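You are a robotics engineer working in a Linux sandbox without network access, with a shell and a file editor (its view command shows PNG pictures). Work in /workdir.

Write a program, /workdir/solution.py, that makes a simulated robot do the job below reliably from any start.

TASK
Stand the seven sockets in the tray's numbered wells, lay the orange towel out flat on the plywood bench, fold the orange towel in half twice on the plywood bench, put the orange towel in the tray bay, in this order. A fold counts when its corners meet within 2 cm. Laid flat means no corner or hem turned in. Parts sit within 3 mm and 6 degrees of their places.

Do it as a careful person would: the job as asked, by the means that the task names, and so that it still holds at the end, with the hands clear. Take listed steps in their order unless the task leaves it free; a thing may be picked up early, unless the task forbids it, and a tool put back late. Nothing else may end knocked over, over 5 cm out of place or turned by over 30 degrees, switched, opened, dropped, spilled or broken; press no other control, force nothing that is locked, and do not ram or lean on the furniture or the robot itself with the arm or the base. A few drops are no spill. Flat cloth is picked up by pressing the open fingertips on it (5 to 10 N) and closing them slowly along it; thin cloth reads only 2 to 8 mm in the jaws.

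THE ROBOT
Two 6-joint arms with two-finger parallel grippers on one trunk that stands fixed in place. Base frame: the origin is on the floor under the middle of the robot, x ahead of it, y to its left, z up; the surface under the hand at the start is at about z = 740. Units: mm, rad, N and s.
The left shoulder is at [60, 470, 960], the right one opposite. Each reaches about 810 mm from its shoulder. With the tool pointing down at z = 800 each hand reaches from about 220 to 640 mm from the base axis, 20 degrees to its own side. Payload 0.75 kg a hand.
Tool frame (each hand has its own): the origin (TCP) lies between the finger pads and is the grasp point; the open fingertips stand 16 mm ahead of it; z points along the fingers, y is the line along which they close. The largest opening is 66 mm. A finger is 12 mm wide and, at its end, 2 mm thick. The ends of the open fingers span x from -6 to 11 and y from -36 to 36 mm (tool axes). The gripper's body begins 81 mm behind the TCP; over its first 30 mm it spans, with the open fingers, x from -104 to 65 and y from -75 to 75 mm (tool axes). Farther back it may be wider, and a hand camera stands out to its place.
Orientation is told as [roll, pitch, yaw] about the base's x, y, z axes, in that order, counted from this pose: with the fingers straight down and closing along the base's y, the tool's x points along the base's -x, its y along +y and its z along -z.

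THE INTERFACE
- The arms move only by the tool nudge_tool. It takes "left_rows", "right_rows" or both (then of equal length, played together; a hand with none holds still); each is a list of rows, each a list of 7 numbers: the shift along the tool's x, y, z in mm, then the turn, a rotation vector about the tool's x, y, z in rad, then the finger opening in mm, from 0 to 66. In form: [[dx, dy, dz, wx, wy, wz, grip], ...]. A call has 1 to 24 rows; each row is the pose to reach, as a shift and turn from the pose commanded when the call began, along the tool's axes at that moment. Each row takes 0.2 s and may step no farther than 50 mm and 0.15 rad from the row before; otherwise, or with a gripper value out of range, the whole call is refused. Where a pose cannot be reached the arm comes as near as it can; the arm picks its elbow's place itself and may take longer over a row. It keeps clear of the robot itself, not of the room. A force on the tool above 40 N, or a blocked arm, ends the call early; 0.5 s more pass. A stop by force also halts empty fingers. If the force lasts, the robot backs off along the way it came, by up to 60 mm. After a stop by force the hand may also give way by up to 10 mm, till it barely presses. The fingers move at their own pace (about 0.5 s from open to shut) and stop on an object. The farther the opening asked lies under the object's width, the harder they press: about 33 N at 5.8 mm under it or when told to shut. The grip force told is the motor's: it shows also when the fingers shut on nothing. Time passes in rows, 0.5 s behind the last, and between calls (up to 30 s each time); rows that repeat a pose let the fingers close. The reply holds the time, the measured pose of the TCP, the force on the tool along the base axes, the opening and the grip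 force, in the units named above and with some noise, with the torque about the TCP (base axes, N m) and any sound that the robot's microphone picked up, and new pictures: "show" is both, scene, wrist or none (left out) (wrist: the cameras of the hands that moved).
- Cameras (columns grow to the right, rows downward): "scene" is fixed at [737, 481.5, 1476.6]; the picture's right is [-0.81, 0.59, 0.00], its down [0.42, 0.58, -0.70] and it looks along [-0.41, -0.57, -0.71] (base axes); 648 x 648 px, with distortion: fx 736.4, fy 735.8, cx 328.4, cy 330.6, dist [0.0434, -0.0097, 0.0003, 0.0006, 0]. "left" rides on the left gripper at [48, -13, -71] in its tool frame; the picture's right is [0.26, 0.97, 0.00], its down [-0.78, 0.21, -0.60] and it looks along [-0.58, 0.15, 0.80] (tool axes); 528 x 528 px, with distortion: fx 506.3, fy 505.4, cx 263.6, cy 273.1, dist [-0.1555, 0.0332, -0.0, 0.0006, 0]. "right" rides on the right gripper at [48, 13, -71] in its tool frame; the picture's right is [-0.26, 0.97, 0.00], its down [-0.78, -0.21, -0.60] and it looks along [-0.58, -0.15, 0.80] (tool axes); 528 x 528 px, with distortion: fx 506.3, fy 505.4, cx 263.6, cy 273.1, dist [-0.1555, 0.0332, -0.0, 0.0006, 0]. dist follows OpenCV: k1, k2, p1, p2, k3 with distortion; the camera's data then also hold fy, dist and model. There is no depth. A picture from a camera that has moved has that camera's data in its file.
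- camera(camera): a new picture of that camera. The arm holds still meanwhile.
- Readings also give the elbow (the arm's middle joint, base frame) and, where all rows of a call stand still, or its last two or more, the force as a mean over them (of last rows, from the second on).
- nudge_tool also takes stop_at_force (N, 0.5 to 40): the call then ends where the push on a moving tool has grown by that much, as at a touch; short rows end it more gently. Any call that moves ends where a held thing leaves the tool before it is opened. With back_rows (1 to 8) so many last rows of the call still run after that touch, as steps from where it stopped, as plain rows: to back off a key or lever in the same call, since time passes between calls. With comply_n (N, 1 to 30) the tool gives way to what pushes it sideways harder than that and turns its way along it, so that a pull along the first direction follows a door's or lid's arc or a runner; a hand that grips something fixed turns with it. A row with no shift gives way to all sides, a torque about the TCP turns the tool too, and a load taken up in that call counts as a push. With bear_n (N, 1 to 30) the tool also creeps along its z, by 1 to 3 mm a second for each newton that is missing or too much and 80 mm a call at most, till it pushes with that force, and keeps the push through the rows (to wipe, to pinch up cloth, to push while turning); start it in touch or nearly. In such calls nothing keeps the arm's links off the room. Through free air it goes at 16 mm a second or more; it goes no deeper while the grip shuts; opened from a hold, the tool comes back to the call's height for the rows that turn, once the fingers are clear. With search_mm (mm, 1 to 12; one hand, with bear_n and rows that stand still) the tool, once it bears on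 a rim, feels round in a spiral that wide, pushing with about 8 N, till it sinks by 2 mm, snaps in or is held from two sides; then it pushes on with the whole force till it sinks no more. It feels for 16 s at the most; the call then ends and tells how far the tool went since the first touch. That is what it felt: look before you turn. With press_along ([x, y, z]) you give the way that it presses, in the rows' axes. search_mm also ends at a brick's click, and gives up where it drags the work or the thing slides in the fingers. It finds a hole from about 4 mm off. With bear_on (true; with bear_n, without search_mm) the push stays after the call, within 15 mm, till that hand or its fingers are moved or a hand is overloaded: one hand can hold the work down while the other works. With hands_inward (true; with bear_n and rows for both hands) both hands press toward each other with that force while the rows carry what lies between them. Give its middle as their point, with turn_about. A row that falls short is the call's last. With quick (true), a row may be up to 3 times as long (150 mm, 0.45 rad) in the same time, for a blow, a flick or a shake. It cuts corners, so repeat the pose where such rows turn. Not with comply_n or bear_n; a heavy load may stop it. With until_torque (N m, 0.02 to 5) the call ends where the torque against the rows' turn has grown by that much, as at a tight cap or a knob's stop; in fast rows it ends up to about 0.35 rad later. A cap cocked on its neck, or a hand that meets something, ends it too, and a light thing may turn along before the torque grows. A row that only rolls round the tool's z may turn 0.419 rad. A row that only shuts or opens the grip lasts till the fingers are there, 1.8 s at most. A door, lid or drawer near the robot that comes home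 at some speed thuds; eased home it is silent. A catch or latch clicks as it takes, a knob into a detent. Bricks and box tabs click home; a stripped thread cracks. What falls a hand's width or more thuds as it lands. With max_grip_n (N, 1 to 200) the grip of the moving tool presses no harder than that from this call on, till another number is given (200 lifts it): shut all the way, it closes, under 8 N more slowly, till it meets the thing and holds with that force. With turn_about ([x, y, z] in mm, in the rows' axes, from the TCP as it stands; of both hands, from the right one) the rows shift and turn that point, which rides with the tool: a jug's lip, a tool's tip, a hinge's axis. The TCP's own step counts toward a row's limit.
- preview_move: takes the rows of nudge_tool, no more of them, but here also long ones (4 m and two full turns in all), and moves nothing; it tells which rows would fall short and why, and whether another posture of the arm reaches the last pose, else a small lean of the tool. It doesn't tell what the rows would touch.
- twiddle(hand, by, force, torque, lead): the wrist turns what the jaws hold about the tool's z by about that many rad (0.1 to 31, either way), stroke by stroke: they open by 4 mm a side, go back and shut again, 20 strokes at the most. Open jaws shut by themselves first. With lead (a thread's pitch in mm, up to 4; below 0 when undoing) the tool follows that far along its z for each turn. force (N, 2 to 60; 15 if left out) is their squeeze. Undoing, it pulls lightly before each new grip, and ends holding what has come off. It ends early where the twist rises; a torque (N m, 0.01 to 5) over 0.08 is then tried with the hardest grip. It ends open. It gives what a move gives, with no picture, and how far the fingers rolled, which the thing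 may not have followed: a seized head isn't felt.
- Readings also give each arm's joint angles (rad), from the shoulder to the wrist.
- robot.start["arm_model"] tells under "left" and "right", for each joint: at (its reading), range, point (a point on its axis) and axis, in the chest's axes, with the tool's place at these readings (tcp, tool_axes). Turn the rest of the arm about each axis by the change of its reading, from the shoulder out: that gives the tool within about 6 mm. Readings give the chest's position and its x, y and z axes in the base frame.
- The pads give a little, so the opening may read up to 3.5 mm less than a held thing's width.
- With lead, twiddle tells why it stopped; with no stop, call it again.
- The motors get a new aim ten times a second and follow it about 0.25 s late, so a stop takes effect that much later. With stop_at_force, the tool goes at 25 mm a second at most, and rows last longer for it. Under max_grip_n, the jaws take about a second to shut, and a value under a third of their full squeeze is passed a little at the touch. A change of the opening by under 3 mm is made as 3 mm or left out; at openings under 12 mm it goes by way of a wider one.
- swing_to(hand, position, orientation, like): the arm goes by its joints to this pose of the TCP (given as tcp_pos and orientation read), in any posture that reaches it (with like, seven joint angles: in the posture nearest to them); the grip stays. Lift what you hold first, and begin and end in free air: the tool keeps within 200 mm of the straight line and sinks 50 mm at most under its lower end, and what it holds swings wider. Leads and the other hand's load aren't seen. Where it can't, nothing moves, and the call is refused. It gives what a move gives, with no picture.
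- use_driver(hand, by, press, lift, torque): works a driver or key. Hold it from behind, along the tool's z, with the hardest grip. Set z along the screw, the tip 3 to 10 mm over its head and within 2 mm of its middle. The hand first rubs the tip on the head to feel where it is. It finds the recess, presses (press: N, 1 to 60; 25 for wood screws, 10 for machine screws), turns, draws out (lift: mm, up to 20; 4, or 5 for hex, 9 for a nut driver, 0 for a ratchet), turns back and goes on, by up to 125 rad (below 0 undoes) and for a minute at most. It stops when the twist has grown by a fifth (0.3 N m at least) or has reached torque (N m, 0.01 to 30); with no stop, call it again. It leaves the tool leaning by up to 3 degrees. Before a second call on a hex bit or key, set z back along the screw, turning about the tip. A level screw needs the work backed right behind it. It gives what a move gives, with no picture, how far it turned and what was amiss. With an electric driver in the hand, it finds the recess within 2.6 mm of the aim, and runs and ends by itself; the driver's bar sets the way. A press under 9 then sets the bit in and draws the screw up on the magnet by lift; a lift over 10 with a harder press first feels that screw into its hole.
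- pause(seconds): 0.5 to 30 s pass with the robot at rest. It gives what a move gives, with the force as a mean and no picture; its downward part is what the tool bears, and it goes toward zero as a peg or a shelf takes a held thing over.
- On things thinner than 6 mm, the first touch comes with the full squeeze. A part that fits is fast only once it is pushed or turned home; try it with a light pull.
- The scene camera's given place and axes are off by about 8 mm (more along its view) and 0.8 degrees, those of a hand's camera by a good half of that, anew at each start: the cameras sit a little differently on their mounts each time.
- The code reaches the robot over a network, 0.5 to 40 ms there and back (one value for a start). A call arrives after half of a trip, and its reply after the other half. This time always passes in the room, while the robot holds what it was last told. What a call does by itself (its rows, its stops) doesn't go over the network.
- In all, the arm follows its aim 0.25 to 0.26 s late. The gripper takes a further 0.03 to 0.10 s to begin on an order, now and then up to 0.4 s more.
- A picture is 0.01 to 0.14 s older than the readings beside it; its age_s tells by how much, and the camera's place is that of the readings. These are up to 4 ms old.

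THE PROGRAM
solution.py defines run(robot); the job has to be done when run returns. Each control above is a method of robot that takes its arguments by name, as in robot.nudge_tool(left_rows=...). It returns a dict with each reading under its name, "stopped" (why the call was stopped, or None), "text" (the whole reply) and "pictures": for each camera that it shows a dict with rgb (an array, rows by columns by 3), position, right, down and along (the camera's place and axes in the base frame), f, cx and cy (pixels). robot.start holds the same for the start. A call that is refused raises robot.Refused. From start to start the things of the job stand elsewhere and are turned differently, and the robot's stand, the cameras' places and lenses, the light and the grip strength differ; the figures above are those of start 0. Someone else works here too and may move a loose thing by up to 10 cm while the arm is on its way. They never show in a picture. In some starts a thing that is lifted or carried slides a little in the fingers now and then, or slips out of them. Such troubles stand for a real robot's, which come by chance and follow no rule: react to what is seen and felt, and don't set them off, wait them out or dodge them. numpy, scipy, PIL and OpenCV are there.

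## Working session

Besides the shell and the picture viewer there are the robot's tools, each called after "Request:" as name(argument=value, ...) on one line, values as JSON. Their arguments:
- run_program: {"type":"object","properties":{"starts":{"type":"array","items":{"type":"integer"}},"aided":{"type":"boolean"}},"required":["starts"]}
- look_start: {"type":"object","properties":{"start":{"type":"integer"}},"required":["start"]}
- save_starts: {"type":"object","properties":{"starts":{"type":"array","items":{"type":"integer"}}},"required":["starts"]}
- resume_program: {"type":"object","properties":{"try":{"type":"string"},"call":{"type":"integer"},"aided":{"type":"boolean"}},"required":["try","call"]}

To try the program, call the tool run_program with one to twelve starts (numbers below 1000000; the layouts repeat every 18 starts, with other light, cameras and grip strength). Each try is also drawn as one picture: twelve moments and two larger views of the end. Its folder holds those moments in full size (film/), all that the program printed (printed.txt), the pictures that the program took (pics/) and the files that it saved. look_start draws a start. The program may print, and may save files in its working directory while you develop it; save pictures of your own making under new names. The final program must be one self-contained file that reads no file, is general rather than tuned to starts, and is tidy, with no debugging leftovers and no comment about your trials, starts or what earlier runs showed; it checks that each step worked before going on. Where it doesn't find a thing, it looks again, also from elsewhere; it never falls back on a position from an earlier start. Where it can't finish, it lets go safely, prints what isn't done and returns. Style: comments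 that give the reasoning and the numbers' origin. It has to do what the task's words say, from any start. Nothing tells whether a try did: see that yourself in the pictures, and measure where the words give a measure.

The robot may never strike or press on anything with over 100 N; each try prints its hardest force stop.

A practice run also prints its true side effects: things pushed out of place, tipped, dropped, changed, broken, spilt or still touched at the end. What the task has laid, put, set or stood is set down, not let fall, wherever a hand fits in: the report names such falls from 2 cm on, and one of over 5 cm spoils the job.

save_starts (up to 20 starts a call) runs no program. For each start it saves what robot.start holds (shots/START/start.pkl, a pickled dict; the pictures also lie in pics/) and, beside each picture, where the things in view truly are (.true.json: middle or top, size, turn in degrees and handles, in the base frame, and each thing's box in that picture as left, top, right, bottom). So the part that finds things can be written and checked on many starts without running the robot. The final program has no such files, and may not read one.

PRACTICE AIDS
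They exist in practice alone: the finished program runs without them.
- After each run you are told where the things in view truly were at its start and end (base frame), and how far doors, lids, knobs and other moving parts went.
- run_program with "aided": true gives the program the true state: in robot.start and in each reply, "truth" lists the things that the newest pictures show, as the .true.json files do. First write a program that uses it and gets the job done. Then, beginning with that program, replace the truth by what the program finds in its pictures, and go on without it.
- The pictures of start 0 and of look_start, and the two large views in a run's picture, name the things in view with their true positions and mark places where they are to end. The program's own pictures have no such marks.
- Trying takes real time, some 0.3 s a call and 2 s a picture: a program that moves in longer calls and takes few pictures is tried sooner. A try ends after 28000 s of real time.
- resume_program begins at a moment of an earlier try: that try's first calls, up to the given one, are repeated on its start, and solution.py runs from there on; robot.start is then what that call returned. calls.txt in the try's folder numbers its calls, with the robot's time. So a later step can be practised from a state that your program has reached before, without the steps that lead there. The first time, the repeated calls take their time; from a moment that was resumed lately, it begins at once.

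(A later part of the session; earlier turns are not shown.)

Request:
run_program(starts=[223,247,267,270,317,329])

```text
start 223: the program ran to its end; ended at 1647 s after 843 calls; force stops 1, the hardest at 40 N; side effects: none; picture: runs/064_start223/film.png
truly, at the start (base frame, mm): eleven millimetre socket middle [296.0, -11.0, 758.0], turned 20.0 degrees; thirteen millimetre socket middle [345.0, -321.0, 759.0], turned 14.0 degrees; fifteen millimetre socket middle [342.0, 53.0, 760.0], turned 80.0 degrees; seventeen millimetre socket middle [289.0, 154.0, 760.0], turned -101.0 degrees; nineteen millimetre socket middle [296.0, 104.0, 761.0], turned 170.0 degrees; twenty-two millimetre socket middle [310.0, -58.0, 762.0], turned -64.0 degrees; twenty-four millimetre socket middle [311.0, -169.0, 762.0], turned 144.0 degrees; orange towel middle [505.0, -298.0, 760.0], its own corners [[544.0, -317.0, 743.0], [581.0, -206.0, 743.0], [344.0, -308.0, 743.0], [519.0, -434.0, 743.0]], 27% lying open; plywood bench top [600.0, -140.0, 740.0], turned 90.0 degrees; tray bay top [527.0, 23.0, 748.0], turned -90.0 degrees; call-out tray middle [502.0, 23.0, 760.0], turned -90.0 degrees; red tape gun middle [459.0, 269.0, 769.0], turned 2.0 degrees
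truly, at the end (base frame, mm): eleven millimetre socket middle [402.0, 145.0, 766.0], turned 41.0 degrees; thirteen millimetre socket middle [402.0, 114.0, 767.0], turned 5.0 degrees; fifteen millimetre socket middle [402.0, 80.0, 768.0], turned 56.0 degrees; seventeen millimetre socket middle [402.0, 43.0, 768.0], turned -82.0 degrees; nineteen millimetre socket middle [403.0, 3.0, 769.0], turned -180.0 degrees; twenty-two millimetre socket middle [403.0, -41.0, 770.0], turned -57.0 degrees; twenty-four millimetre socket middle [403.0, -86.0, 770.0], turned 136.0 degrees; orange towel middle [528.0, 19.0, 765.0], its own corners [[587.0, -86.0, 756.0], [582.0, -85.0, 767.0], [595.0, -72.0, 751.0], [587.0, -83.0, 751.0]], 23% lying open; plywood bench top [600.0, -140.0, 740.0], turned 90.0 degrees; tray bay top [528.0, 25.0, 748.0], turned -89.0 degrees; brown carton back bottom flap middle [366.0, 475.0, 751.0], turned to 0.0 degrees (shut 90.0, open 0.0); brown carton right bottom flap middle [370.0, 440.0, 744.0], turned to -0.0 degrees (shut 90.0, open 0.0); brown carton right wall middle [455.0, 440.0, 744.0], turned to 2.0 degrees (shut 90.0, open 0.0); brown carton back wall middle [455.0, 475.0, 751.0], turned to 178.0 degrees (shut 90.0, open 0.0); red tape gun middle [459.0, 269.0, 769.0], turned 2.0 degrees; brown carton right top flap middle [540.0, 440.0, 744.0], turned to -0.0 degrees (shut 90.0, open 0.0)
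truly, parts that move: brown carton right bottom flap turns from 90 (shut) to 0 (open) degrees: -0 at the start, -0 to -0 on the way, -0 at the end; brown carton back bottom flap turns from 90 (shut) to 0 (open) degrees: 0 at the start, 0 to 0 on the way, 0 at the end; brown carton right wall turns from 90 (shut) to 0 (open) degrees: 2 at the start, 2 to 2 on the way, 2 at the end; brown carton back wall turns from 90 (shut) to 0 (open) degrees: 178 at the start, 178 to 178 on the way, 178 at the end; brown carton right top flap turns from 90 (shut) to 0 (open) degrees: -0 at the start, -0 to -0 on the way, -0 at the end
Beginning the towel again after 917 s: after 5 corrections, the first fold's corners lie about 30 mm apart.
Done: the sockets stand in their wells, and the towel lies in the bay with its corners within about 13 mm.

start 247: the program ran to its end; ended at 715 s after 392 calls; force stops 1, the hardest at 40 N; side effects: none; picture: runs/064_start247/film.png
truly, at the start (base frame, mm): eleven millimetre socket middle [300.0, 4.0, 758.0], turned 15.0 degrees; thirteen millimetre socket middle [299.0, -65.0, 759.0], turned 82.0 degrees; fifteen millimetre socket middle [304.0, 152.0, 760.0], turned 153.0 degrees; seventeen millimetre socket middle [314.0, 212.0, 760.0], turned -66.0 degrees; nineteen millimetre socket middle [284.0, 56.0, 761.0], turned 141.0 degrees; twenty-two millimetre socket middle [384.0, -125.0, 762.0], turned -111.0 degrees; twenty-four millimetre socket middle [304.0, -127.0, 762.0], turned -112.0 degrees; orange towel middle [533.0, -265.0, 762.0], its own corners [[567.0, -297.0, 743.0], [624.0, -198.0, 743.0], [384.0, -265.0, 744.0], [549.0, -397.0, 743.0]], 26% lying open; plywood bench top [600.0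, -90.0, 740.0], turned 90.0 degrees; tray bay top [527.0, 73.0, 748.0], turned -90.0 degrees; call-out tray middle [502.0, 73.0, 760.0], turned -90.0 degrees; red tape gun middle [458.0, 319.0, 769.0], turned 2.0 degrees
truly, at the end (base frame, mm): eleven millimetre socket middle [402.0, 195.0, 766.0], turned 42.0 degrees; thirteen millimetre socket middle [402.0, 164.0, 767.0], turned 91.0 degrees; fifteen millimetre socket middle [402.0, 130.0, 768.0], turned 162.0 degrees; seventeen millimetre socket middle [402.0, 93.0, 768.0], turned -77.0 degrees; nineteen millimetre socket middle [402.0, 53.0, 769.0], turned 166.0 degrees; twenty-two millimetre socket middle [403.0, 9.0, 770.0], turned -105.0 degrees; twenty-four millimetre socket middle [402.0, -37.0, 770.0], turned -106.0 degrees; orange towel middle [514.0, 70.0, 761.0], its own corners [[462.0, 181.0, 766.0], [473.0, 195.0, 762.0], [475.0, 192.0, 755.0], [469.0, 187.0, 751.0]], 26% lying open; plywood bench top [600.0, -90.0, 740.0], turned 90.0 degrees; tray bay top [527.0, 74.0, 748.0], turned -90.0 degrees; red tape gun middle [458.0, 319.0, 769.0], turned 2.0 degrees; blue t-shirt middle [477.0, -692.0, 768.0], its own corners (two of the hem, then the upper outer ends) [[392.0, -693.0, 741.0], [502.0, -656.0, 741.0], [376.0, -833.0, 748.0], [429.0, -572.0, 741.0]], the middle of its top edge [619.0, -756.0, 742.0], 21% lying open; call-out tray middle [502.0, 74.0, 760.0], turned -90.0 degrees
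truly, parts that move: brown carton back top flap turns from 90 (shut) to 0 (open) degrees: 0 at the start, 0 to 0 on the way, 0 at the end; brown carton back wall turns from 90 (shut) to 0 (open) degrees: 178 at the start, 178 to 178 on the way, 178 at the end; brown carton right bottom flap turns from 90 (shut) to 0 (open) degrees: -0 at the start, -0 to -0 on the way, -0 at the end; brown carton back bottom flap turns from 90 (shut) to 0 (open) degrees: 0 at the start, 0 to 0 on the way, 0 at the end; brown carton right wall turns from 90 (shut) to 0 (open) degrees: 2 at the start, 2 to 2 on the way, 2 at the end; brown carton right top flap turns from 90 (shut) to 0 (open) degrees: -0 at the start, -0 to -0 on the way, -0 at the end
Done: the sockets stand in their wells, and the towel lies in the bay with its corners within about 16 mm.

start 267: the program ran to its end; ended at 992 s after 523 calls; force stops 0; side effects: none; picture: runs/064_start267/film.png
truly, at the start (base frame, mm): eleven millimetre socket middle [425.0, -139.0, 758.0], turned -91.0 degrees; thirteen millimetre socket middle [360.0, -139.0, 759.0], turned -127.0 degrees; fifteen millimetre socket middle [337.0, 168.0, 760.0], turned 164.0 degrees; seventeen millimetre socket middle [328.0, 51.0, 760.0], turned -178.0 degrees; nineteen millimetre socket middle [323.0, 103.0, 761.0], turned -32.0 degrees; twenty-two millimetre socket middle [325.0, -57.0, 762.0], turned 65.0 degrees; twenty-four millimetre socket middle [305.0, -210.0, 762.0], turned -107.0 degrees; orange towel middle [524.0, -251.0, 762.0], its own corners [[567.0, -266.0, 743.0], [576.0, -149.0, 743.0], [389.0, -297.0, 743.0], [608.0, -356.0, 743.0]], 23% lying open; plywood bench top [600.0, -90.0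, 740.0], turned 90.0 degrees; tray bay top [527.0, 73.0, 748.0], turned -90.0 degrees; call-out tray middle [502.0, 73.0, 760.0], turned -90.0 degrees; red tape gun middle [459.0, 319.0, 769.0], turned 2.0 degrees
truly, at the end (base frame, mm): eleven millimetre socket middle [402.0, 194.0, 766.0], turned -54.0 degrees; thirteen millimetre socket middle [402.0, 163.0, 767.0], turned -88.0 degrees; fifteen millimetre socket middle [402.0, 130.0, 768.0], turned 164.0 degrees; seventeen millimetre socket middle [403.0, 92.0, 768.0], turned -169.0 degrees; nineteen millimetre socket middle [402.0, 52.0, 769.0], turned -29.0 degrees; twenty-two millimetre socket middle [402.0, 8.0, 770.0], turned 65.0 degrees; twenty-four millimetre socket middle [402.0, -39.0, 770.0], turned -91.0 degrees; orange towel middle [512.0, 69.0, 762.0], its own corners [[471.0, 191.0, 763.0], [477.0, 187.0, 777.0], [465.0, 183.0, 755.0], [476.0, 188.0, 757.0]], 25% lying open; plywood bench top [600.0, -90.0, 740.0], turned 90.0 degrees; tray bay top [527.0, 73.0, 748.0], turned -90.0 degrees; red tape gun middle [459.0, 319.0, 769.0], turned 2.0 degrees; brown carton right wall middle [455.0, 490.0, 744.0], turned to 2.0 degrees (shut 90.0, open 0.0); brown carton back wall middle [455.0, 525.0, 751.0], turned to 178.0 degrees (shut 90.0, open 0.0); blue t-shirt middle [476.0, -693.0, 768.0], its own corners (two of the hem, then the upper outer ends) [[391.0, -694.0, 741.0], [502.0, -656.0, 741.0], [375.0, -833.0, 748.0], [430.0, -568.0, 741.0]], the middle of its top edge [619.0, -757.0, 742.0], 21% lying open
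truly, parts that move: brown carton right wall turns from 90 (shut) to 0 (open) degrees: 2 at the start, 2 to 2 on the way, 2 at the end; brown carton back wall turns from 90 (shut) to 0 (open) degrees: 178 at the start, 178 to 178 on the way, 178 at the end; brown carton back top flap turns from 90 (shut) to 0 (open) degrees: 0 at the start, 0 to 0 on the way, 0 at the end; brown carton right bottom flap turns from 90 (shut) to 0 (open) degrees: -0 at the start, -0 to -0 on the way, -0 at the end; brown carton back bottom flap turns from 90 (shut) to 0 (open) degrees: 0 at the start, 0 to 0 on the way, 0 at the end; brown carton left wall turns from 90 (shut) to 0 (open) degrees: 2 at the start, 2 to 2 on the way, 2 at the end; brown carton right top flap turns from 90 (shut) to 0 (open) degrees: -0 at the start, -0 to -0 on the way, -0 at the end
Done: the sockets stand in their wells, and the towel lies in the bay with its corners within about 12 mm.

start 270: the program ran to its end; ended at 746 s after 423 calls; force stops 1, the hardest at 40 N; side effects: none; picture: runs/064_start270/film.png
truly, at the start (base frame, mm): eleven millimetre socket middle [329.0, 24.0, 758.0], turned -109.0 degrees; thirteen millimetre socket middle [319.0, -223.0, 759.0], turned -147.0 degrees; fifteen millimetre socket middle [295.0, 210.0, 760.0], turned -49.0 degrees; seventeen millimetre socket middle [326.0, 152.0, 760.0], turned 106.0 degrees; nineteen millimetre socket middle [317.0, 74.0, 761.0], turned 0.0 degrees; twenty-two millimetre socket middle [309.0, 261.0, 762.0], turned -85.0 degrees; twenty-four millimetre socket middle [315.0, -82.0, 762.0], turned 14.0 degrees; orange towel middle [524.0, -190.0, 761.0], its own corners [[568.0, -199.0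, 743.0], [568.0, -83.0, 743.0], [385.0, -269.0, 743.0], [618.0, -288.0, 743.0]], 27% lying open; plywood bench top [600.0, -40.0, 740.0], turned 90.0 degrees; tray bay top [527.0, 123.0, 748.0], turned -90.0 degrees; call-out tray middle [502.0, 123.0, 760.0], turned -90.0 degrees; red tape gun middle [458.0, 369.0, 769.0], turned 2.0 degrees
truly, at the end (base frame, mm): eleven millimetre socket middle [397.0, 246.0, 766.0], turned -76.0 degrees; thirteen millimetre socket middle [398.0, 215.0, 767.0], turned -129.0 degrees; fifteen millimetre socket middle [398.0, 181.0, 768.0], turned -21.0 degrees; seventeen millimetre socket middle [398.0, 144.0, 768.0], turned 109.0 degrees; nineteen millimetre socket middle [399.0, 103.0, 769.0], turned 8.0 degrees; twenty-two millimetre socket middle [400.0, 60.0, 770.0], turned -97.0 degrees; twenty-four millimetre socket middle [401.0, 14.0, 770.0], turned 24.0 degrees; orange towel middle [521.0, 133.0, 761.0], its own corners [[451.0, 233.0, 767.0], [454.0, 248.0, 762.0], [463.0, 247.0, 756.0], [461.0, 244.0, 751.0]], 26% lying open; plywood bench top [600.0, -40.0, 740.0], turned 90.0 degrees; tray bay top [524.0, 127.0, 748.0], turned -89.0 degrees; red tape gun middle [458.0, 369.0, 769.0], turned 2.0 degrees; brown carton right wall middle [455.0, 540.0, 744.0], turned to 2.0 degrees (shut 90.0, open 0.0); brown carton back wall middle [455.0, 575.0, 751.0], turned to 178.0 degrees (shut 90.0, open 0.0); blue t-shirt middle [477.0, -642.0, 768.0], its own corners (two of the hem, then the upper outer ends) [[391.0, -643.0, 741.0], [502.0, -606.0, 741.0], [376.0, -783.0, 748.0], [429.0, -522.0, 741.0]], the middle of its top edge [619.0, -706.0, 742.0], 21% lying open; call-out tray middle [499.0, 126.0, 760.0], turned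 -89.0 degrees
truly, parts that move: brown carton back top flap turns from 90 (shut) to 0 (open) degrees: 0 at the start, 0 to 0 on the way, 0 at the end; brown carton right wall turns from 90 (shut) to 0 (open) degrees: 2 at the start, 2 to 2 on the way, 2 at the end; brown carton back wall turns from 90 (shut) to 0 (open) degrees: 178 at the start, 178 to 178 on the way, 178 at the end; brown carton right bottom flap turns from 90 (shut) to 0 (open) degrees: -0 at the start, -0 to -0 on the way, -0 at the end; brown carton back bottom flap turns from 90 (shut) to 0 (open) degrees: 0 at the start, 0 to 0 on the way, 0 at the end; brown carton right top flap turns from 90 (shut) to 0 (open) degrees: -0 at the start, -0 to -0 on the way, -0 at the end
Done: the sockets stand in their wells, and the towel lies in the bay with its corners within about 14 mm.

start 317: the program ran to its end; ended at 836 s after 521 calls; force stops 1, the hardest at 40 N; side effects: none; picture: runs/064_start317/film.png
truly, at the start (base frame, mm): eleven millimetre socket middle [373.0, 64.0, 758.0], turned -134.0 degrees; thirteen millimetre socket middle [321.0, -17.0, 759.0], turned 43.0 degrees; fifteen millimetre socket middle [348.0, 115.0, 760.0], turned 88.0 degrees; seventeen millimetre socket middle [387.0, 107.0, 760.0], turned 180.0 degrees; nineteen millimetre socket middle [349.0, 161.0, 761.0], turned 49.0 degrees; twenty-two millimetre socket middle [382.0, 5.0, 762.0], turned 97.0 degrees; twenty-four millimetre socket middle [386.0, -213.0, 762.0], turned 0.0 degrees; orange towel middle [527.0, -201.0, 762.0], its own corners [[557.0, -231.0, 743.0], [619.0, -133.0, 743.0], [378.0, -192.0, 744.0], [561.0, -327.0, 743.0]], 25% lying open; plywood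 bench top [650.0, -40.0, 740.0], turned 90.0 degrees; tray bay top [577.0, 123.0, 748.0], turned -90.0 degrees; call-out tray middle [552.0, 123.0, 760.0], turned -90.0 degrees; red tape gun middle [509.0, 369.0, 769.0], turned 2.0 degrees
truly, at the end (base frame, mm): eleven millimetre socket middle [442.0, 242.0, 766.0], turned -120.0 degrees; thirteen millimetre socket middle [442.0, 211.0, 767.0], turned 68.0 degrees; fifteen millimetre socket middle [443.0, 177.0, 768.0], turned 101.0 degrees; seventeen millimetre socket middle [444.0, 138.0, 768.0], turned 170.0 degrees; nineteen millimetre socket middle [445.0, 100.0, 769.0], turned 52.0 degrees; twenty-two millimetre socket middle [446.0, 55.0, 770.0], turned 98.0 degrees; twenty-four millimetre socket middle [447.0, 9.0, 770.0], turned 72.0 degrees; orange towel middle [567.0, 128.0, 759.0], its own corners [[490.0, 225.0, 765.0], [493.0, 239.0, 760.0], [505.0, 238.0, 755.0], [497.0, 229.0, 751.0]], 27% lying open; plywood bench top [650.0, -40.0, 740.0], turned 90.0 degrees; tray bay top [570.0, 123.0, 748.0], turned -89.0 degrees; red tape gun middle [509.0, 369.0, 769.0], turned 2.0 degrees; brown carton back bottom flap middle [416.0, 575.0, 751.0], turned to 0.0 degrees (shut 90.0, open 0.0); brown carton right wall middle [505.0, 540.0, 744.0], turned to 2.0 degrees (shut 90.0, open 0.0); brown carton back wall middle [505.0, 575.0, 751.0], turned to 178.0 degrees (shut 90.0, open 0.0); blue t-shirt middle [526.0, -643.0, 768.0], its own corners (two of the hem, then the upper outer ends) [[441.0, -644.0, 741.0], [552.0, -606.0, 741.0], [425.0, -783.0, 748.0], [479.0, -522.0, 741.0]], the middle of its top edge [669.0, -707.0, 742.0], 21% lying open; call-out tray middle [544.0, 123.0, 760.0], turned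 -89.0 degrees
truly, parts that move: brown carton back bottom flap turns from 90 (shut) to 0 (open) degrees: 0 at the start, 0 to 0 on the way, 0 at the end; brown carton back wall turns from 90 (shut) to 0 (open) degrees: 178 at the start, 178 to 178 on the way, 178 at the end; brown carton back top flap turns from 90 (shut) to 0 (open) degrees: 0 at the start, 0 to 0 on the way, 0 at the end; brown carton right wall turns from 90 (shut) to 0 (open) degrees: 2 at the start, 2 to 2 on the way, 2 at the end; brown carton right bottom flap turns from 90 (shut) to 0 (open) degrees: -0 at the start, -0 to -0 on the way, -0 at the end; brown carton right top flap turns from 90 (shut) to 0 (open) degrees: -0 at the start, -0 to -0 on the way, -0 at the end
Done: the sockets stand in their wells, and the towel lies in the bay with its corners within about 14 mm.

start 329: the program ran to its end; ended at 786 s after 453 calls; force stops 0; side effects: none; picture: runs/064_start329/film.png
truly, at the start (base frame, mm): eleven millimetre socket middle [397.0, -36.0, 758.0], turned -58.0 degrees; thirteen millimetre socket middle [324.0, 151.0, 759.0], turned 146.0 degrees; fifteen millimetre socket middle [278.0, 187.0, 760.0], turned 63.0 degrees; seventeen millimetre socket middle [319.0, 313.0, 760.0], turned 11.0 degrees; nineteen millimetre socket middle [333.0, 208.0, 761.0], turned -94.0 degrees; twenty-two millimetre socket middle [314.0, 96.0, 762.0], turned -91.0 degrees; twenty-four millimetre socket middle [306.0, -30.0, 762.0], turned -78.0 degrees; orange towel middle [526.0, -178.0, 762.0], its own corners [[566.0, -189.0, 743.0], [585.0, -76.0, 743.0], [380.0, -226.0, 744.0], [587.0, -298.0, 743.0]], 26% lying open; plywood bench top [600.0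, 10.0, 740.0], turned 90.0 degrees; tray bay top [527.0, 173.0, 748.0], turned -90.0 degrees; call-out tray middle [502.0, 173.0, 760.0], turned -90.0 degrees; red tape gun middle [459.0, 419.0, 769.0], turned 2.0 degrees
truly, at the end (base frame, mm): eleven millimetre socket middle [403.0, 294.0, 766.0], turned -30.0 degrees; thirteen millimetre socket middle [403.0, 263.0, 767.0], turned -138.0 degrees; fifteen millimetre socket middle [403.0, 229.0, 768.0], turned 78.0 degrees; seventeen millimetre socket middle [404.0, 191.0, 768.0], turned 8.0 degrees; nineteen millimetre socket middle [402.0, 152.0, 769.0], turned -90.0 degrees; twenty-two millimetre socket middle [402.0, 109.0, 770.0], turned -87.0 degrees; twenty-four millimetre socket middle [402.0, 62.0, 770.0], turned -67.0 degrees; orange towel middle [530.0, 176.0, 761.0], its own corners [[463.0, 279.0, 767.0], [462.0, 289.0, 761.0], [470.0, 292.0, 756.0], [470.0, 284.0, 751.0]], 25% lying open; plywood bench top [600.0, 10.0, 740.0], turned 90.0 degrees; tray bay top [528.0, 173.0, 748.0], turned -90.0 degrees; red tape gun middle [459.0, 419.0, 769.0], turned 2.0 degrees; brown carton back bottom flap middle [366.0, 625.0, 751.0], turned to 0.0 degrees (shut 90.0, open 0.0); brown carton right wall middle [455.0, 590.0, 744.0], turned to 2.0 degrees (shut 90.0, open 0.0); blue t-shirt middle [476.0, -593.0, 768.0], its own corners (two of the hem, then the upper outer ends) [[391.0, -594.0, 741.0], [502.0, -556.0, 741.0], [375.0, -733.0, 748.0], [429.0, -472.0, 741.0]], the middle of its top edge [619.0, -657.0, 742.0], 21% lying open; brown carton back wall middle [455.0, 625.0, 751.0], turned to 178.0 degrees (shut 90.0, open 0.0); call-out tray middle [502.0, 173.0, 760.0], turned -90.0 degrees
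truly, parts that move: brown carton back bottom flap turns from 90 (shut) to 0 (open) degrees: 0 at the start, 0 to 0 on the way, 0 at the end; brown carton right top flap turns from 90 (shut) to 0 (open) degrees: -0 at the start, -0 to -0 on the way, -0 at the end; brown carton back top flap turns from 90 (shut) to 0 (open) degrees: 0 at the start, 0 to 0 on the way, 0 at the end; brown carton right bottom flap turns from 90 (shut) to 0 (open) degrees: -0 at the start, -0 to -0 on the way, -0 at the end; brown carton right wall turns from 90 (shut) to 0 (open) degrees: 2 at the start, 2 to 2 on the way, 2 at the end; brown carton back wall turns from 90 (shut) to 0 (open) degrees: 178 at the start, 178 to 178 on the way, 178 at the end
Done: the sockets stand in their wells, and the towel lies in the bay with its corners within about 13 mm.
```

View /workdir/runs/064_start317/film.png

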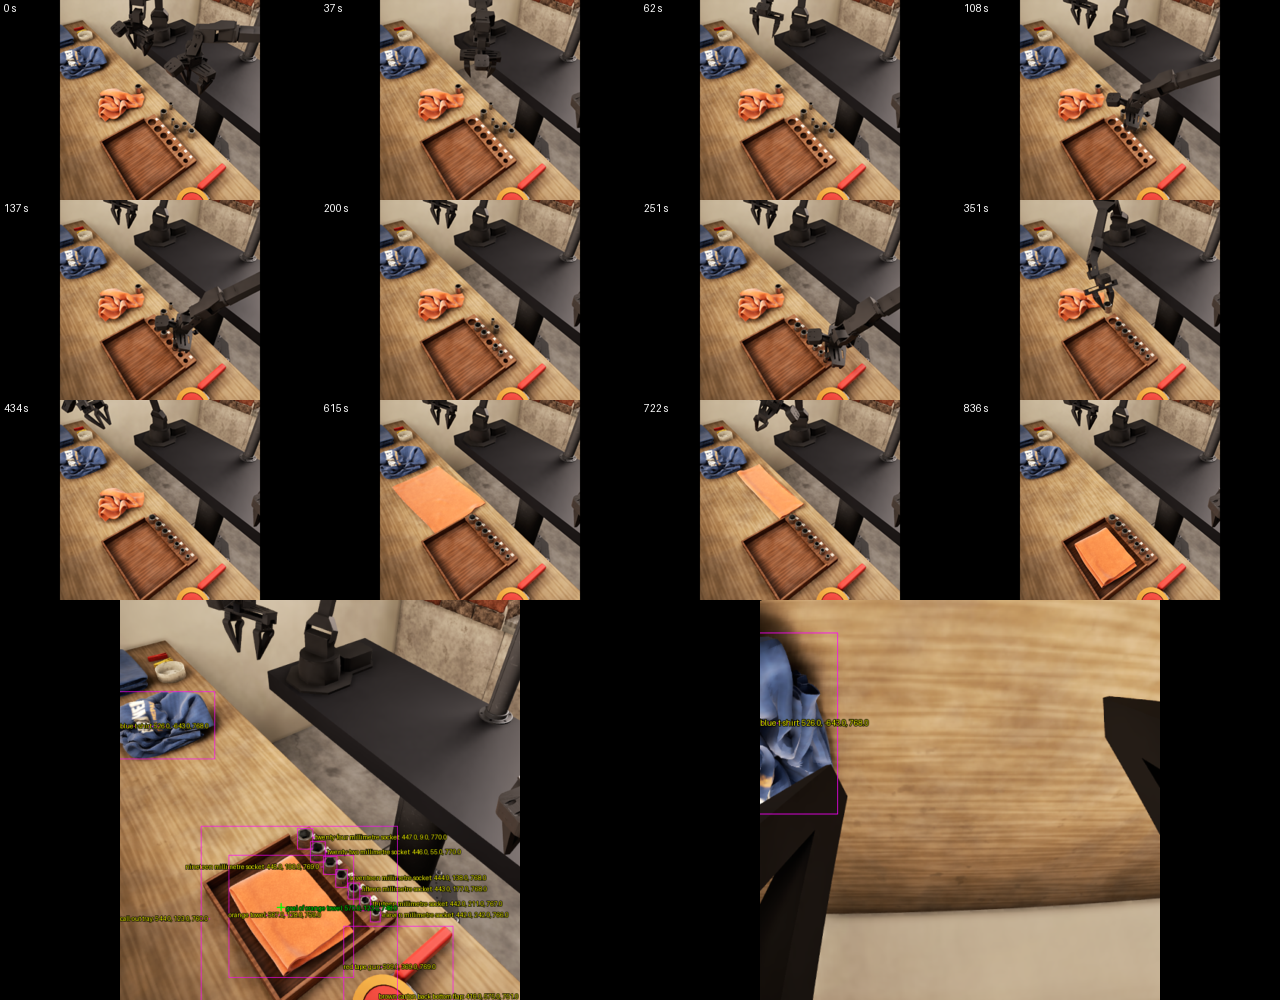

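```bash
cd /workdir && cp solution.py solution_064.py && sed -n 1,470p src/f_towel.py
```

```text
# ======================================================================================
# The towel
# ======================================================================================

LONG, SHORT, THICK = 434.0, 290.0, 4.0      # the towel, measured in pictures
DIAGONAL = float(np.hypot(LONG, SHORT))
# Fingertips tend to slide over flat cloth. Set down on either side of a corner, this far from
# its point, they push its hems up instead.
INSET, STRADDLE = 21.0, 64.0
SPAN = 410.0        # between the hands when a long hem is just taut
# Where the left hand lays its corner, from the bench's edge and from the tray's side: this it
# reaches wherever the tray stands, clear of the tray and of the robot's stand.
NEAR, SIDE = 85.0, 44.0
HEM_INSET = 25.0    # from a corner to where a hand takes the hem
LAYER = 6.0         # from one layer of the folded towel to the next
# Openings for taking a hem: a wide one copes with waves, a narrow one leaves a short tail that lands where it should.
WIDE, NARROW = 42.0, 27.0
TAIL = 15.0         # how far beyond the fingertips that tail lands
# Where the first fold lays its upper corners, from the lower ones (left and right, measured like spot).
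# The upper layer has the shorter way round the second fold, so it is set off to the left by half of
# that. Cloth resists shear, so this comes with a slight turn.
SET_OFF = np.array([[5.0, -9.0], [-4.0, -11.0]])
DRIFT = np.array([[-7.0, 0.0], [-3.0, 0.0]])    # how far laying it drags the lower corners along
SPREADS = 16        # spreading mostly takes three to six steps


class Tip:
    """A point of the towel's outline that may be a corner."""

    def __init__(self, point, inward, score):
        self.point, self.inward, self.score = point, inward, score

    @property
    def hold(self):
        return self.point + INSET * self.inward


class Survey:
    """Maps of the bench, in steps of 1 mm, put together from pictures."""

    def __init__(self, grid, blue):
        self.points, self.blue, self.views = grid.points(BENCH + THICK), blue, []
        self.seen, self.pale, self.bare = np.zeros((3, *grid.shape), bool)

    def add(self, view, tray):
        orange, seen = view.resample(self.points, view.orange(tray))
        r, _, b = cv2.split(cv2.blur(view.resample(self.points)[0], (5, 5)).astype(float))
        pale = seen & (orange < 0.3)
        self.seen |= seen
        self.pale |= pale       # a fold may hide bench in one picture, but never the reverse
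        self.bare |= pale & (r < 240)
        self.blue = np.where(pale, 0.75 * b > r + 5, self.blue)
        self.views.append(view)

    def towel(self):
        """The largest orange patch, or None. Overexposed places look alike: they count where cloth is on both sides."""
        cloth = self.seen & ~self.pale
        patches = ndimage.label(ndimage.binary_opening(cloth, iterations=1))[0]
        far = cv2.distanceTransform(np.uint8((patches == 0) | (np.bincount(patches.ravel())[patches] < 500)), cv2.DIST_L2, 5) > 45
        between = cv2.distanceTransform(np.uint8(~far), cv2.DIST_L2, 5) > 45
        labels, count = ndimage.label(ndimage.binary_closing(cloth | (between & self.seen & ~self.bare), iterations=3))
        sizes = np.bincount(labels.ravel())[1:]
        return ndimage.binary_fill_holes(labels == 1 + sizes.argmax()) if count and sizes.max() > 2000 else None


class Shape:
    """The towel's outline on the bench, as points 1 mm apart, counter-clockwise."""

    def __init__(self, grid, mask, views=()):
        self.views = views
        contour = max(cv2.findContours(mask.astype(np.uint8), cv2.RETR_EXTERNAL, cv2.CHAIN_APPROX_NONE)[0], key=len)
        ring = ndimage.gaussian_filter1d(grid.place(contour[:, 0, ::-1]), 1.2, axis=0, mode="wrap")
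        self.area = cv2.contourArea(ring.astype(np.float32), True)
        ring, self.area = ring[::int(np.sign(self.area)) or 1], abs(self.area)
        run = np.r_[0, np.cumsum(np.linalg.norm(np.diff(ring, axis=0), axis=1))]
        steps = np.arange(run[-1])
        self.ring = np.c_[np.interp(steps, run, ring[:, 0]), np.interp(steps, run, ring[:, 1]), np.full(len(steps), BENCH)]
        self.middle = at(grid.place(np.argwhere(mask).mean(0)), BENCH)

    def straight(self, index, way):
        """The outline leaving a point: a point on it, its direction and how far it runs straight."""
        line = None
        for length in (20, 26, 34, 44, 58, 75, 100):
            points = self.ring[(index + way * np.arange(4, length)) % len(self.ring)]
            mean = points.mean(0)
            along = np.linalg.svd(points - mean, full_matrices=False)[2][0]
            if line and np.abs(np.cross(points - mean, along)[:, 2]).max() > 1.3:
                break
            line = mean, along * np.sign(along @ (points[-1] - points[0])), length
        return line

    def tips(self):
        """The outline's points, scored by how like a corner they are.

        Two hems meet sharply, square or (where the corner is creased) narrower, and run on
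        straight; where folds make a point, it is blunt or its sides bend.
        """
        back, ahead = (np.roll(self.ring, k, 0) - self.ring for k in (16, -16))
        bend = np.arctan2(np.cross(ahead, back)[:, 2], (ahead * back).sum(1)) % (2 * np.pi)
        found = []
        for index in np.flatnonzero((bend == ndimage.minimum_filter1d(bend, 25, mode="wrap")) & (bend < 2.3)):
            (p, a, run_a), (q, b, run_b) = self.straight(index, 1), self.straight(index, -1)
            angle = np.arccos(np.clip(a @ b, -1, 1))
            meet = p + a * np.cross(q - p, b)[2] / (np.cross(a, b)[2] + 1e-9)
            blunt = norm(meet - self.ring[index]) * np.tan(angle / 2)
            square = np.exp(-((angle - np.pi / 2) / (0.22 if angle > np.pi / 2 else 0.75)) ** 2)
            score = square * np.sqrt(min(run_a, 60) * min(run_b, 60)) / 60 / (1 + (blunt / 4) ** 2)
            found.append(Tip(self.ring[index], unit(a + b), max(score, 0.02)))
            found[-1].features = (angle, blunt, run_a, run_b)  #DBG
        return sorted(found, key=lambda tip: -tip.score)

    def box(self):
        """Corners of the smallest rectangle round it: near left, near right, far right, far left."""
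        corners = cv2.boxPoints(cv2.minAreaRect(self.ring[:, :2].astype(np.float32)))
        corners = np.c_[corners, np.full(4, BENCH)]
        return corners[np.argsort([(bearing(c - corners.mean(0)) - np.pi / 2) % (2 * np.pi) for c in corners])]

    def corners(self):
        """The outline's points that reach farthest into the corners of its box."""
        box = self.box()
        outward = [unit(unit(c - box[k - 1]) + unit(c - box[(k + 1) % 4])) for k, c in enumerate(box)]
        return [Tip(self.ring[(self.ring @ out).argmax()], -out, 1.0) for out in outward]

    def fits(self, length, width, short, over, bent=22, filled=0.88):
        """True if this is a rectangle with straight sides, none too short or too long by so much.

        short and over may be pairs, for the long and the short sides.
        """
        corners = np.array([tip.point for tip in self.corners()])
        sides = np.linalg.norm(corners - np.roll(corners, -1, 0), axis=1)
        sides = np.roll(sides, int(sides[0] < sides[1])).reshape(2, 2) - [length, width]
        rim = np.linspace(corners, np.roll(corners, -1, 0), 16).reshape(-1, 1, 3)
        bow = np.linalg.norm(rim - self.ring, axis=2).min(1).max()
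        dbg("fits", length, width, sides.ravel(), bow, self.area / length / width) if abs(self.area / length / width - 1) < 0.2 else None  #DBG
        return (sides + short).min() > 0 and (sides - over).max() < 0 and bow < bent and self.area > filled * length * width

    def is_flat(self):
        """A corner turned in shortens a short hem by 20 mm or more; a long one may just be wavy."""
        return self.fits(LONG, SHORT, (30, 16), 12, filled=0.96)

    def flap_over(self, a, b):
        """The point of a flap that lies across the hem from a to b, or None.

        Where cloth stands out beyond a hem, the hem shows as a dark line if it is uppermost.
        """
        along, across = unit(b - a), np.cross(UP, unit(b - a))
        beyond, line = (self.ring - a) @ across, np.linspace(a, b, 60)
        ring = self.ring[:, :2].astype(np.float32)
        inside = line[[cv2.pointPolygonTest(ring, (float(x), float(y)), True) > 10 for x, y, _ in line]]
        if beyond.max() < 40 or (self.middle - a) @ across > 0 or len(inside) < 8:
            return None
        part, offsets = np.linspace(0, 1, 40)[:, None], np.arange(-14, 15, 1.5)
        stretch = inside[-1] - part * along * min(norm(inside[-1] - inside[0]), 120) + 10 * UP
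        lines = np.array([stretch + (p + part * (q - p)) * across for p in offsets for q in offsets])
        seam = max(view.agreement(lines, lines + along, 1.2).max() for view in self.views)
        dbg("seam", float(seam))  #DBG
        return None if seam > 0.62 else self.ring[beyond.argmax()]      # a free hem scores about 0.8, none 0.2


def corner_scores(steps_a, steps_b, arm_length):
    """For each point of a map, how well two hems that leave it along the map's axes lie on edges.

    steps_a and steps_b tell where the picture steps up along the first and the second axis. A hem
    may run askew by 0.4 rad, and the worse of the two counts.
    """
    run, arms = np.arange(6, arm_length), []
    for axis, steps in enumerate((steps_a, steps_b)):
        sums = []
        for slope in np.arange(-0.4, 0.41, 0.05):
            line = np.zeros((2 * arm_length + 1,) * 2, np.float32)
            line[arm_length + np.rint(slope * run).astype(int), arm_length + run] = 1 / len(run)
            sums.append(cv2.filter2D(np.float32(steps), -1, line.T.copy() if axis else line, borderType=cv2.BORDER_CONSTANT) - 0.3 * slope ** 2)
        arms.append(np.max(sums, 0))
    return np.minimum(*arms)


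def stacked_corners(view, tray, near, a, b):
    """The top layer's corner (None if unclear), and the one made by the outermost hems of all layers.

    a and b point along the hems into the cloth. An upper hem shows as a sharp step from its bright
    face down into the shade that it casts, and the top corner is the innermost that has two of them.
    """
    way = np.arange(-30, 110, 0.5)
    points = near + way[:, None, None] * a + way[:, None] * b
    light, seen = view.resample(points, np.log(view.rgb[..., :2] + np.float32(15)).mean(2))
    cloth = np.clip(view.resample(points, view.orange(tray))[0] / 0.6, 0, 1)
    rims, hems = [], []
    for axis in (0, 1):
        def slope(values, blur):
            return ndimage.gaussian_filter(values, np.roll((blur, 4), axis), order=np.roll((1, 0), axis))
        sharp = slope(light, 2) - slope(light, 7)
        rims.append(0.8 * np.tanh(9 * slope(cloth, 2)) * seen)
        hems.append(np.maximum(sharp / (np.abs(sharp) + 0.01) * cloth * seen, rims[-1]))
    outer, scores = corner_scores(*rims, 110), corner_scores(*hems, 70)
    tops = peaks(scores, 4, max(0.45, 0.8 * min(scores.max(), 0.8)))
    dbg("   stack", [(round(float(scores[k]), 2), *(points[k] - near)[:2].round().astype(int).tolist()) for k in peaks(scores, 4, 0.4)[:5]], float(outer.max()))  #DBG
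    outer = points[np.unravel_index(outer[:110, :110].argmax(), (110, 110))]     # within 25 mm of the outline's corner
    return points[max(tops, key=sum)] if tops else None, outer


def closing_pose(pose, way, gap, narrower, roll):
    """Where a hand goes as it closes on the cloth's end, from gap to narrower.

    One finger stays on the cloth, and the other pushes the end up against it along the bench. On a
    stack of layers that finger would be lifted off the bench; so the hand rolls over, as far as roll.
    """
    pos, axes = pose
    line = axes[:, 1] * np.sign(axes[:, 1] @ way)
    closed = min((gap - narrower) / max(gap - 16, 1), 1)
    over = turn(closed * max(roll - np.arcsin(line[2]), 0) * np.cross(way, UP))
    tip = pos + TIP * axes[:, 2] + (gap * line - narrower * over @ line) / 2 * [1, 1, -1]
    return tip - TIP * over @ axes[:, 2], over @ axes


class TowelWork(Cell):
    """Spreads the towel, folds it and lays it in the bay."""

    def __init__(self, robot):
        super().__init__(robot)
        self.let_go_at = []     # where the hands last let go of the towel, and how sure that it was a corner
        self.steps = []         # what was done to spread it since it last hung from one point
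        self.hems = np.zeros(2)     # how far from the bench's edge the lower layer's corners were last seen
        self.drops = dict.fromkeys(self.arms, 2.0)      # see take_upper_hem
        self.shirt = None       # a map of the blue shirt that lies beside the free bench
        self.random = np.random.default_rng(0)

    def spot(self, x, y, z=0.0):
        """A point of the free bench right of the tray: x from the bench's edge, y from the tray's side."""
        return self.tray.place(x - BENCH_EDGE, -TRAY_HALF[1] - y, z)

    def measure(self, point):
        """The inverse of spot."""
        x, y, z = self.tray.local(point)
        return np.array([x + BENCH_EDGE, -TRAY_HALF[1] - y, z])

    def in_wells(self):
        return [Socket(size, self.tray.well(size) - WELL_DEPTH * UP) for size in SIZES]

    # ---- finding ----

    def scan(self, near):
        """Look down on the towel, first near this point, until its whole outline has been seen."""
        grid = Grid(self.spot(-90, 700), self.spot(560, -330), 1.0)
        survey = Survey(grid, self.shirt[1] if self.shirt else np.zeros(grid.shape, bool))
        searches = [self.spot(x, y) for x, y in ((170, 230), (330, 120), (330, 400), (100, 480), (200, -150))]
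        target, mask, tried = near, None, []
        for _ in range(8):
            arm = self.look_down(target, 450) or self.look_down(target, 330)
            tried.append(target)
            if arm:
                survey.add(self.look(arm), self.tray)
            mask = survey.towel()
            if mask is None:
                if not searches:
                    break
                target = searches.pop(0)
                continue
            unseen = survey.points[ndimage.binary_dilation(mask, iterations=3) & ~mask & ~survey.seen]
            if len(unseen) < 12:
                break
            # Aim a little beyond the unseen stretch that lies farthest from all aims so far.
            edge = unseen[np.min([np.linalg.norm(unseen - aim, axis=1) for aim in tried], 0).argmax()]
            target = unseen[np.linalg.norm(unseen - edge, axis=1) < 250].mean(0)
        if mask is None:
            raise Stuck("the towel is not to be seen")
        self.shirt = grid, ndimage.binary_opening(survey.blue, iterations=3)
        shape = Shape(grid, mask, survey.views)
        dbg_scan(self, grid, mask, shape)  #DBG
        return shape

    # ---- handling ----

    def free_for(self, pose, opening):
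        """True if a hand in this pose touches nothing but the towel: the shirt would come along."""
        grid, blue = self.shirt
        near = pose[0] + np.array([(x, y, TIP) for x in (-18, 0, 18) for y in np.linspace(-1, 1, 7) * (opening / 2 + 14)]) @ pose[1].T
        return not grid.read(blue, near).any() and self.clearance((pose[0] + 3 * UP, pose[1]), opening, self.in_wells()) > 3

    def pinch_pose(self, arm, point, along, goal=None, turned=0.0, opening=STRADDLE):
        """The best pose for a pinch whose ridge runs about along this direction, or None.

        The wrist must be left room to turn the cloth by an angle on its way to goal.
        """
        best, out = (np.inf, None), arm.outward(point)
        swing = 0.0 if goal is None else turned - wrap(arm.outward(goal) - out)
        for off in (0, -0.25, 0.25, -0.5, 0.5) if self.measure(point)[0] > 6 else ():
            towards = out + wrap(bearing(along) + off - out, np.pi)
            for yaw in (towards, towards + np.pi):
                spin = max(abs(wrap(yaw - out)), abs(wrap(yaw - out) + swing))
                pose = arm.holding_pose(point + THICK * UP, yaw, towards, most=0.7) if spin < 2.75 else None
                if pose and self.free_for(pose, opening):
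                    cost = 2 * abs(off) + 0.2 * spin + norm(lean_and_yaw(pose[1])[0])
                    best = min(best, (cost, pose), key=lambda option: option[0])
        return best[1]

    def touch(self, arm, pose, opening, force):
        """Bring the fingertips just over the cloth. Returns the options that press them down on it."""
        self.park(*[other for other in self.arms if other is not arm and other.grip > 0])
        self.travel(arm, (pose[0] + 45 * UP, pose[1]), grip=opening)
        self.creep(arm, (pose[0] + 3 * UP, pose[1]), -UP, (20, 8, 0))
        return dict(bear_n=force, press_along=[float(k) for k in arm.command[1].T @ -UP])

    def pinch(self, arm, pose, opening=STRADDLE, force=5.0, way=None, roll=0.0):
        """Press the fingertips on the cloth and close them slowly. True if cloth is in the jaws.

        Given the way into the cloth, they close on its end, as closing_pose tells.
        """
        press = self.touch(arm, pose, opening, force)
        if force > 5:
            self.set_grip(arm, opening, 6, **press)
            dbg('pressed', arm.tip, 'outer z', arm.tip[2] - BENCH - arm.gap / 2 * abs(arm.pose[1][2, 1]), arm.force)  #DBG
        for _ in range(3):      # cloth that slides off a pad is taken for a loss, and halts the fingers
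            # A finger that ploughs along the bench may dig in, so a hand that rolls over takes more time.
            grips = np.r_[[arm.gap] * (4 if roll else 5), np.linspace(arm.gap - 4, 0, 18 if roll else 12), 0, 0]
            path = [arm.goal if way is None else closing_pose(arm.goal, way, arm.gap, min(max(grip, 8), arm.gap), roll) for grip in grips]
            if not self.play({arm: path}, {arm: grips}, **press):
                break
        dbg("pinch", arm.name, "tip", arm.tip, "lean", norm(lean_and_yaw(pose[1])[0]), "force", arm.force, "GAP", arm.gap)  #DBG
        return 1.0 < arm.gap < opening - 4

    def rolled_pose(self, arm, tip, way, roll, opening, most=0.76, yaw=None, over=0.0):
        """The pose that closes along way, with the finger on that side raised by roll; or None.

        To reach out, it leans only about the closing line, which leaves the roll as it is.
        It has room to follow that finger while it closes, and to roll over as far as over.
        """
        out = arm.outward(tip)
        towards = out + wrap(bearing(way) + np.pi / 2 - out, np.pi)
        yaw = towards if yaw is None else yaw + wrap(towards - yaw, np.pi)
        for pitch in np.arange(0, most, 0.03):
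            axes, last = (turn(k * np.cross(way, UP)) @ tool_axes(yaw, pitch, towards) for k in (roll, over or roll))
            point = tip + 5.4 * abs(axes[2, 0]) * UP
            pose, shut = (point - TIP * axes[:, 2], axes), (point + 0.6 * opening * way - 4 * UP - TIP * last[:, 2], last)
            if (arm.reaches(*pose) and arm.reaches(*shut) and self.free_for(pose, opening)
                    and (not over or self.clearance((shut[0] + 7 * UP, last), 0.0, self.in_wells(), body=RAIL) > 6)):
                return pose
        return None

    def end_pose(self, arm, end, way, opening, drop, most=0.76, over=0.0):
        """The pose with one fingertip on the cloth and the other, lower by drop, 8 mm before its end.

        way points into the cloth. None if out of reach.
        """
        poses = (self.rolled_pose(arm, end - 8 * way + opening / 2 * (np.cos(roll) * way + np.sin(roll) * UP), way, roll, opening, most, over=over)
                 for roll in drop / opening - np.array([0, 0.04, 0.08]))
        return next(filter(None, poses), None)

    def sweep(self, routes, speed=150.0, towards=None):
        """Lead the fingertips through lists of (point, yaw), the arms in step, at this many mm/s."""
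        routes = {arm: [(arm.goal[0] + TIP * arm.goal[1][:, 2], lean_and_yaw(arm.goal[1])[1])] + list(route)
                  for arm, route in routes.items()}
        paths = {arm: [] for arm in routes}
        for leg in range(len(next(iter(routes.values()))) - 1):
            count = max(int(np.ceil(norm(route[leg + 1][0] - route[leg][0]) / (0.2 * speed) + 1e-6)) for route in routes.values())
            for arm, route in routes.items():
                (a, _), (b, _) = route[leg:leg + 2]
                yaw_a, yaw_b = (arm.outward(p) + wrap(yaw - arm.outward(p)) for p, yaw in route[leg:leg + 2])
                for k in np.arange(1, count + 1) / count:
                    paths[arm].append(self.carrying_pose(arm, a + k * (b - a), yaw_a + k * (yaw_b - yaw_a), towards))
        return self.play({arm: path + path[-1:] for arm, path in paths.items()})

    @staticmethod
    def carrying_pose(arm, tip, yaw, towards=None):
        """The most upright pose for the fingertips at a point, or as near to it as they come.

        It leans away from the shoulder, or as nearly towards a given bearing as reach allows.
        """
        out, distance = arm.outward(tip), norm((tip - arm.shoulder)[:2])
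        for part in np.arange(0, 1, 0.1) if towards is not None else ():
            pose = arm.holding_pose(tip, yaw, towards + part * wrap(out - towards), most=1.05, slack=10)
            if pose:
                return pose
        towards = out + np.pi * (distance < 300 and tip[2] < BENCH + 200)
        for shift in range(0, 400, 5):      # 450 mm from the shoulder, every height is in reach
            pose = arm.holding_pose(tip + shift * np.sign(450 - distance) * heading(out), yaw, towards, most=1.7, slack=10)
            if pose:
                return pose
        raise Stuck(f"the {arm.name} hand does not reach {tip.round()}")

    def release(self, *arms, opening=30.0):
        """Open the fingers and raise the hands."""
        self.play({arm: [arm.goal] * 4 for arm in arms}, {arm: np.linspace(8, opening, 4) for arm in arms})
        self.lift_off(*arms)

    def lift_off(self, *arms):
        self.play({arm: arm.glide(arm.goal, (arm.goal[0] + 70 * UP, arm.goal[1]), 20) for arm in arms})

    def give_up_hold(self):
        """After a miss or a slip: lay what still hangs in a hand on the free bench, and let go.

        It is lifted clear first, since cloth that hangs over the bench's edge would pull the rest down.
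        """
        for arm in self.arms[::-1] * 3:     # a way that was cut short is taken again
            if arm.grip == 0 and arm.gap > 1.0 and arm.tip[2] > BENCH + 70:
                self.set_grip(self.other(arm), OPEN, 3)
                self.park(self.other(arm))
                here, middle, end = arm.tip, self.spot(230, 200, 470), self.spot(90, 90, 35)
                spin = np.clip(wrap(lean_and_yaw(arm.goal[1])[1] - arm.outward(here)), -2, 2)
                self.sweep({arm: [(place, arm.outward(place) + spin) for place in (at((2 * here + middle) / 3, middle[2]), middle, end)]})
        for arm in self.arms:
            if arm.grip < OPEN:
                self.release(arm)

    def trail_pose(self, tip):
        """The right hand's pinch for trail (or None), the line's two ends and the turn on the way."""
        start, end = self.spot(392, 412), self.spot(55, 15)
        turned = wrap(bearing(start - end) - bearing(tip.inward))
        return self.pinch_pose(self.right, tip.hold, tip.inward, end, turned), start, end, turned

    def trail(self, tip):
        """Hang the towel from a tip and lay it out in a line that ends where the left hand reaches.

        What hangs lowest, and so trails last, is always a corner.
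        """
        arm, (pose, start, end, turned) = self.right, self.trail_pose(tip)
        self.steps = []
        if not self.pinch(arm, pose):
            return self.give_up_hold()
        yaw = lean_and_yaw(pose[1])[1]
        route = [(at(tip.hold, BENCH + 160), yaw), ((tip.hold + start) / 2 + 400 * UP, yaw + turned / 2), (start + 540 * UP, yaw + turned / 2)]
        route += [(start + k * (end - start) + z * UP, yaw + turned * (1 + k) / 2) for k, z in ((0, 490), (0.25, 400), (0.7, 170), (1, 10))]
        if self.sweep({arm: route}):
            return self.give_up_hold()
        self.let_go_at = [(arm.tip, tip.score)]
        self.release(arm)

    def abreast(self, yaws, *stages, side=SIDE):
        """Lead both hands through stages of (x, height, distance between them). True if a hold is lost."""
        routes = {arm: [(self.spot(x, side + span * (arm is self.right), z), yaws[arm]) for x, z, span in stages] for arm in self.arms}
        return self.sweep(routes) or min(arm.gap for arm in self.arms) < 1.0

    def lift_by_two(self, poses):
        """Pinch with both hands and raise them a little. True if both hold the towel."""
        return (all(self.pinch(arm, poses[arm]) for arm in self.arms)
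                and not self.sweep({arm: [(at(arm.tip, BENCH + 90), lean_and_yaw(arm.goal[1])[1])] for arm in self.arms})
                and min(arm.gap for arm in self.arms) > 1.0)

    def shake_out(self, tips, poses, yaws):
        """Lift the towel by two tips, draw it taut between them and lay it down towards the robot."""
        left, right = self.arms
        if not self.lift_by_two(poses) or self.abreast(yaws, (200, 350, norm(left.tip - right.tip) - 15)):
            return self.give_up_hold()
        diagonal = norm(tips[0].point - tips[1].point) > LONG + 20
        span, near, side = (DIAGONAL - 2 * INSET, 52, 24) if diagonal else (SPAN, NEAR, SIDE)      # short of the shirt
        self.steps.append("diagonal" if diagonal else "hem")
        # Touching down as far ahead as the left hand reaches leaves a way to drag the free hem straight.
        far = next((x for x in range(390, 150, -5)
                    if left.holding_pose(self.spot(x, side, 260), yaws[left], left.outward(self.spot(x, side)), most=1.7, slack=10)), 150)
        stages = (far, 320), (far, 270), (far - 25, 215), (near + 40, 45), (near, 10)
        if self.abreast(yaws, *[(x, z, span) for x, z in stages], side=side):
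            return self.give_up_hold()
        self.let_go_at = [(arm.tip, 1.0 if diagonal else tip.score) for arm, tip in zip(self.arms, tips)]
        self.release(left, right)

    def hem_poses(self, shape):
        """Each hand's pinch of the near hem, close to its corner; None if out of reach."""
        a, b = (tip.point for tip in shape.corners()[:2])
        poses = {}
        for arm, point in ((self.left, a + HEM_INSET * unit(b - a)), (self.right, b + HEM_INSET * unit(a - b))):
            point = shape.ring[np.linalg.norm(shape.ring - point, axis=1).argmin()]
            poses[arm] = self.measure(point)[0] > 10 and self.end_pose(arm, point, np.cross(UP, unit(b - a)), WIDE, 4.0)
        return poses if all(poses.values()) else None

    def take_hem(self, shape):
        """Pinch the near hem by its ends. Returns these, or None."""
        a, b = (tip.point for tip in shape.corners()[:2])
        poses = self.hem_poses(shape)
        return (a, b) if poses and all(self.pinch(arm, poses[arm], WIDE, 10.0, np.cross(UP, unit(b - a))) for arm in self.arms) else None

    def hang_over_edge(self, ends, side):
```

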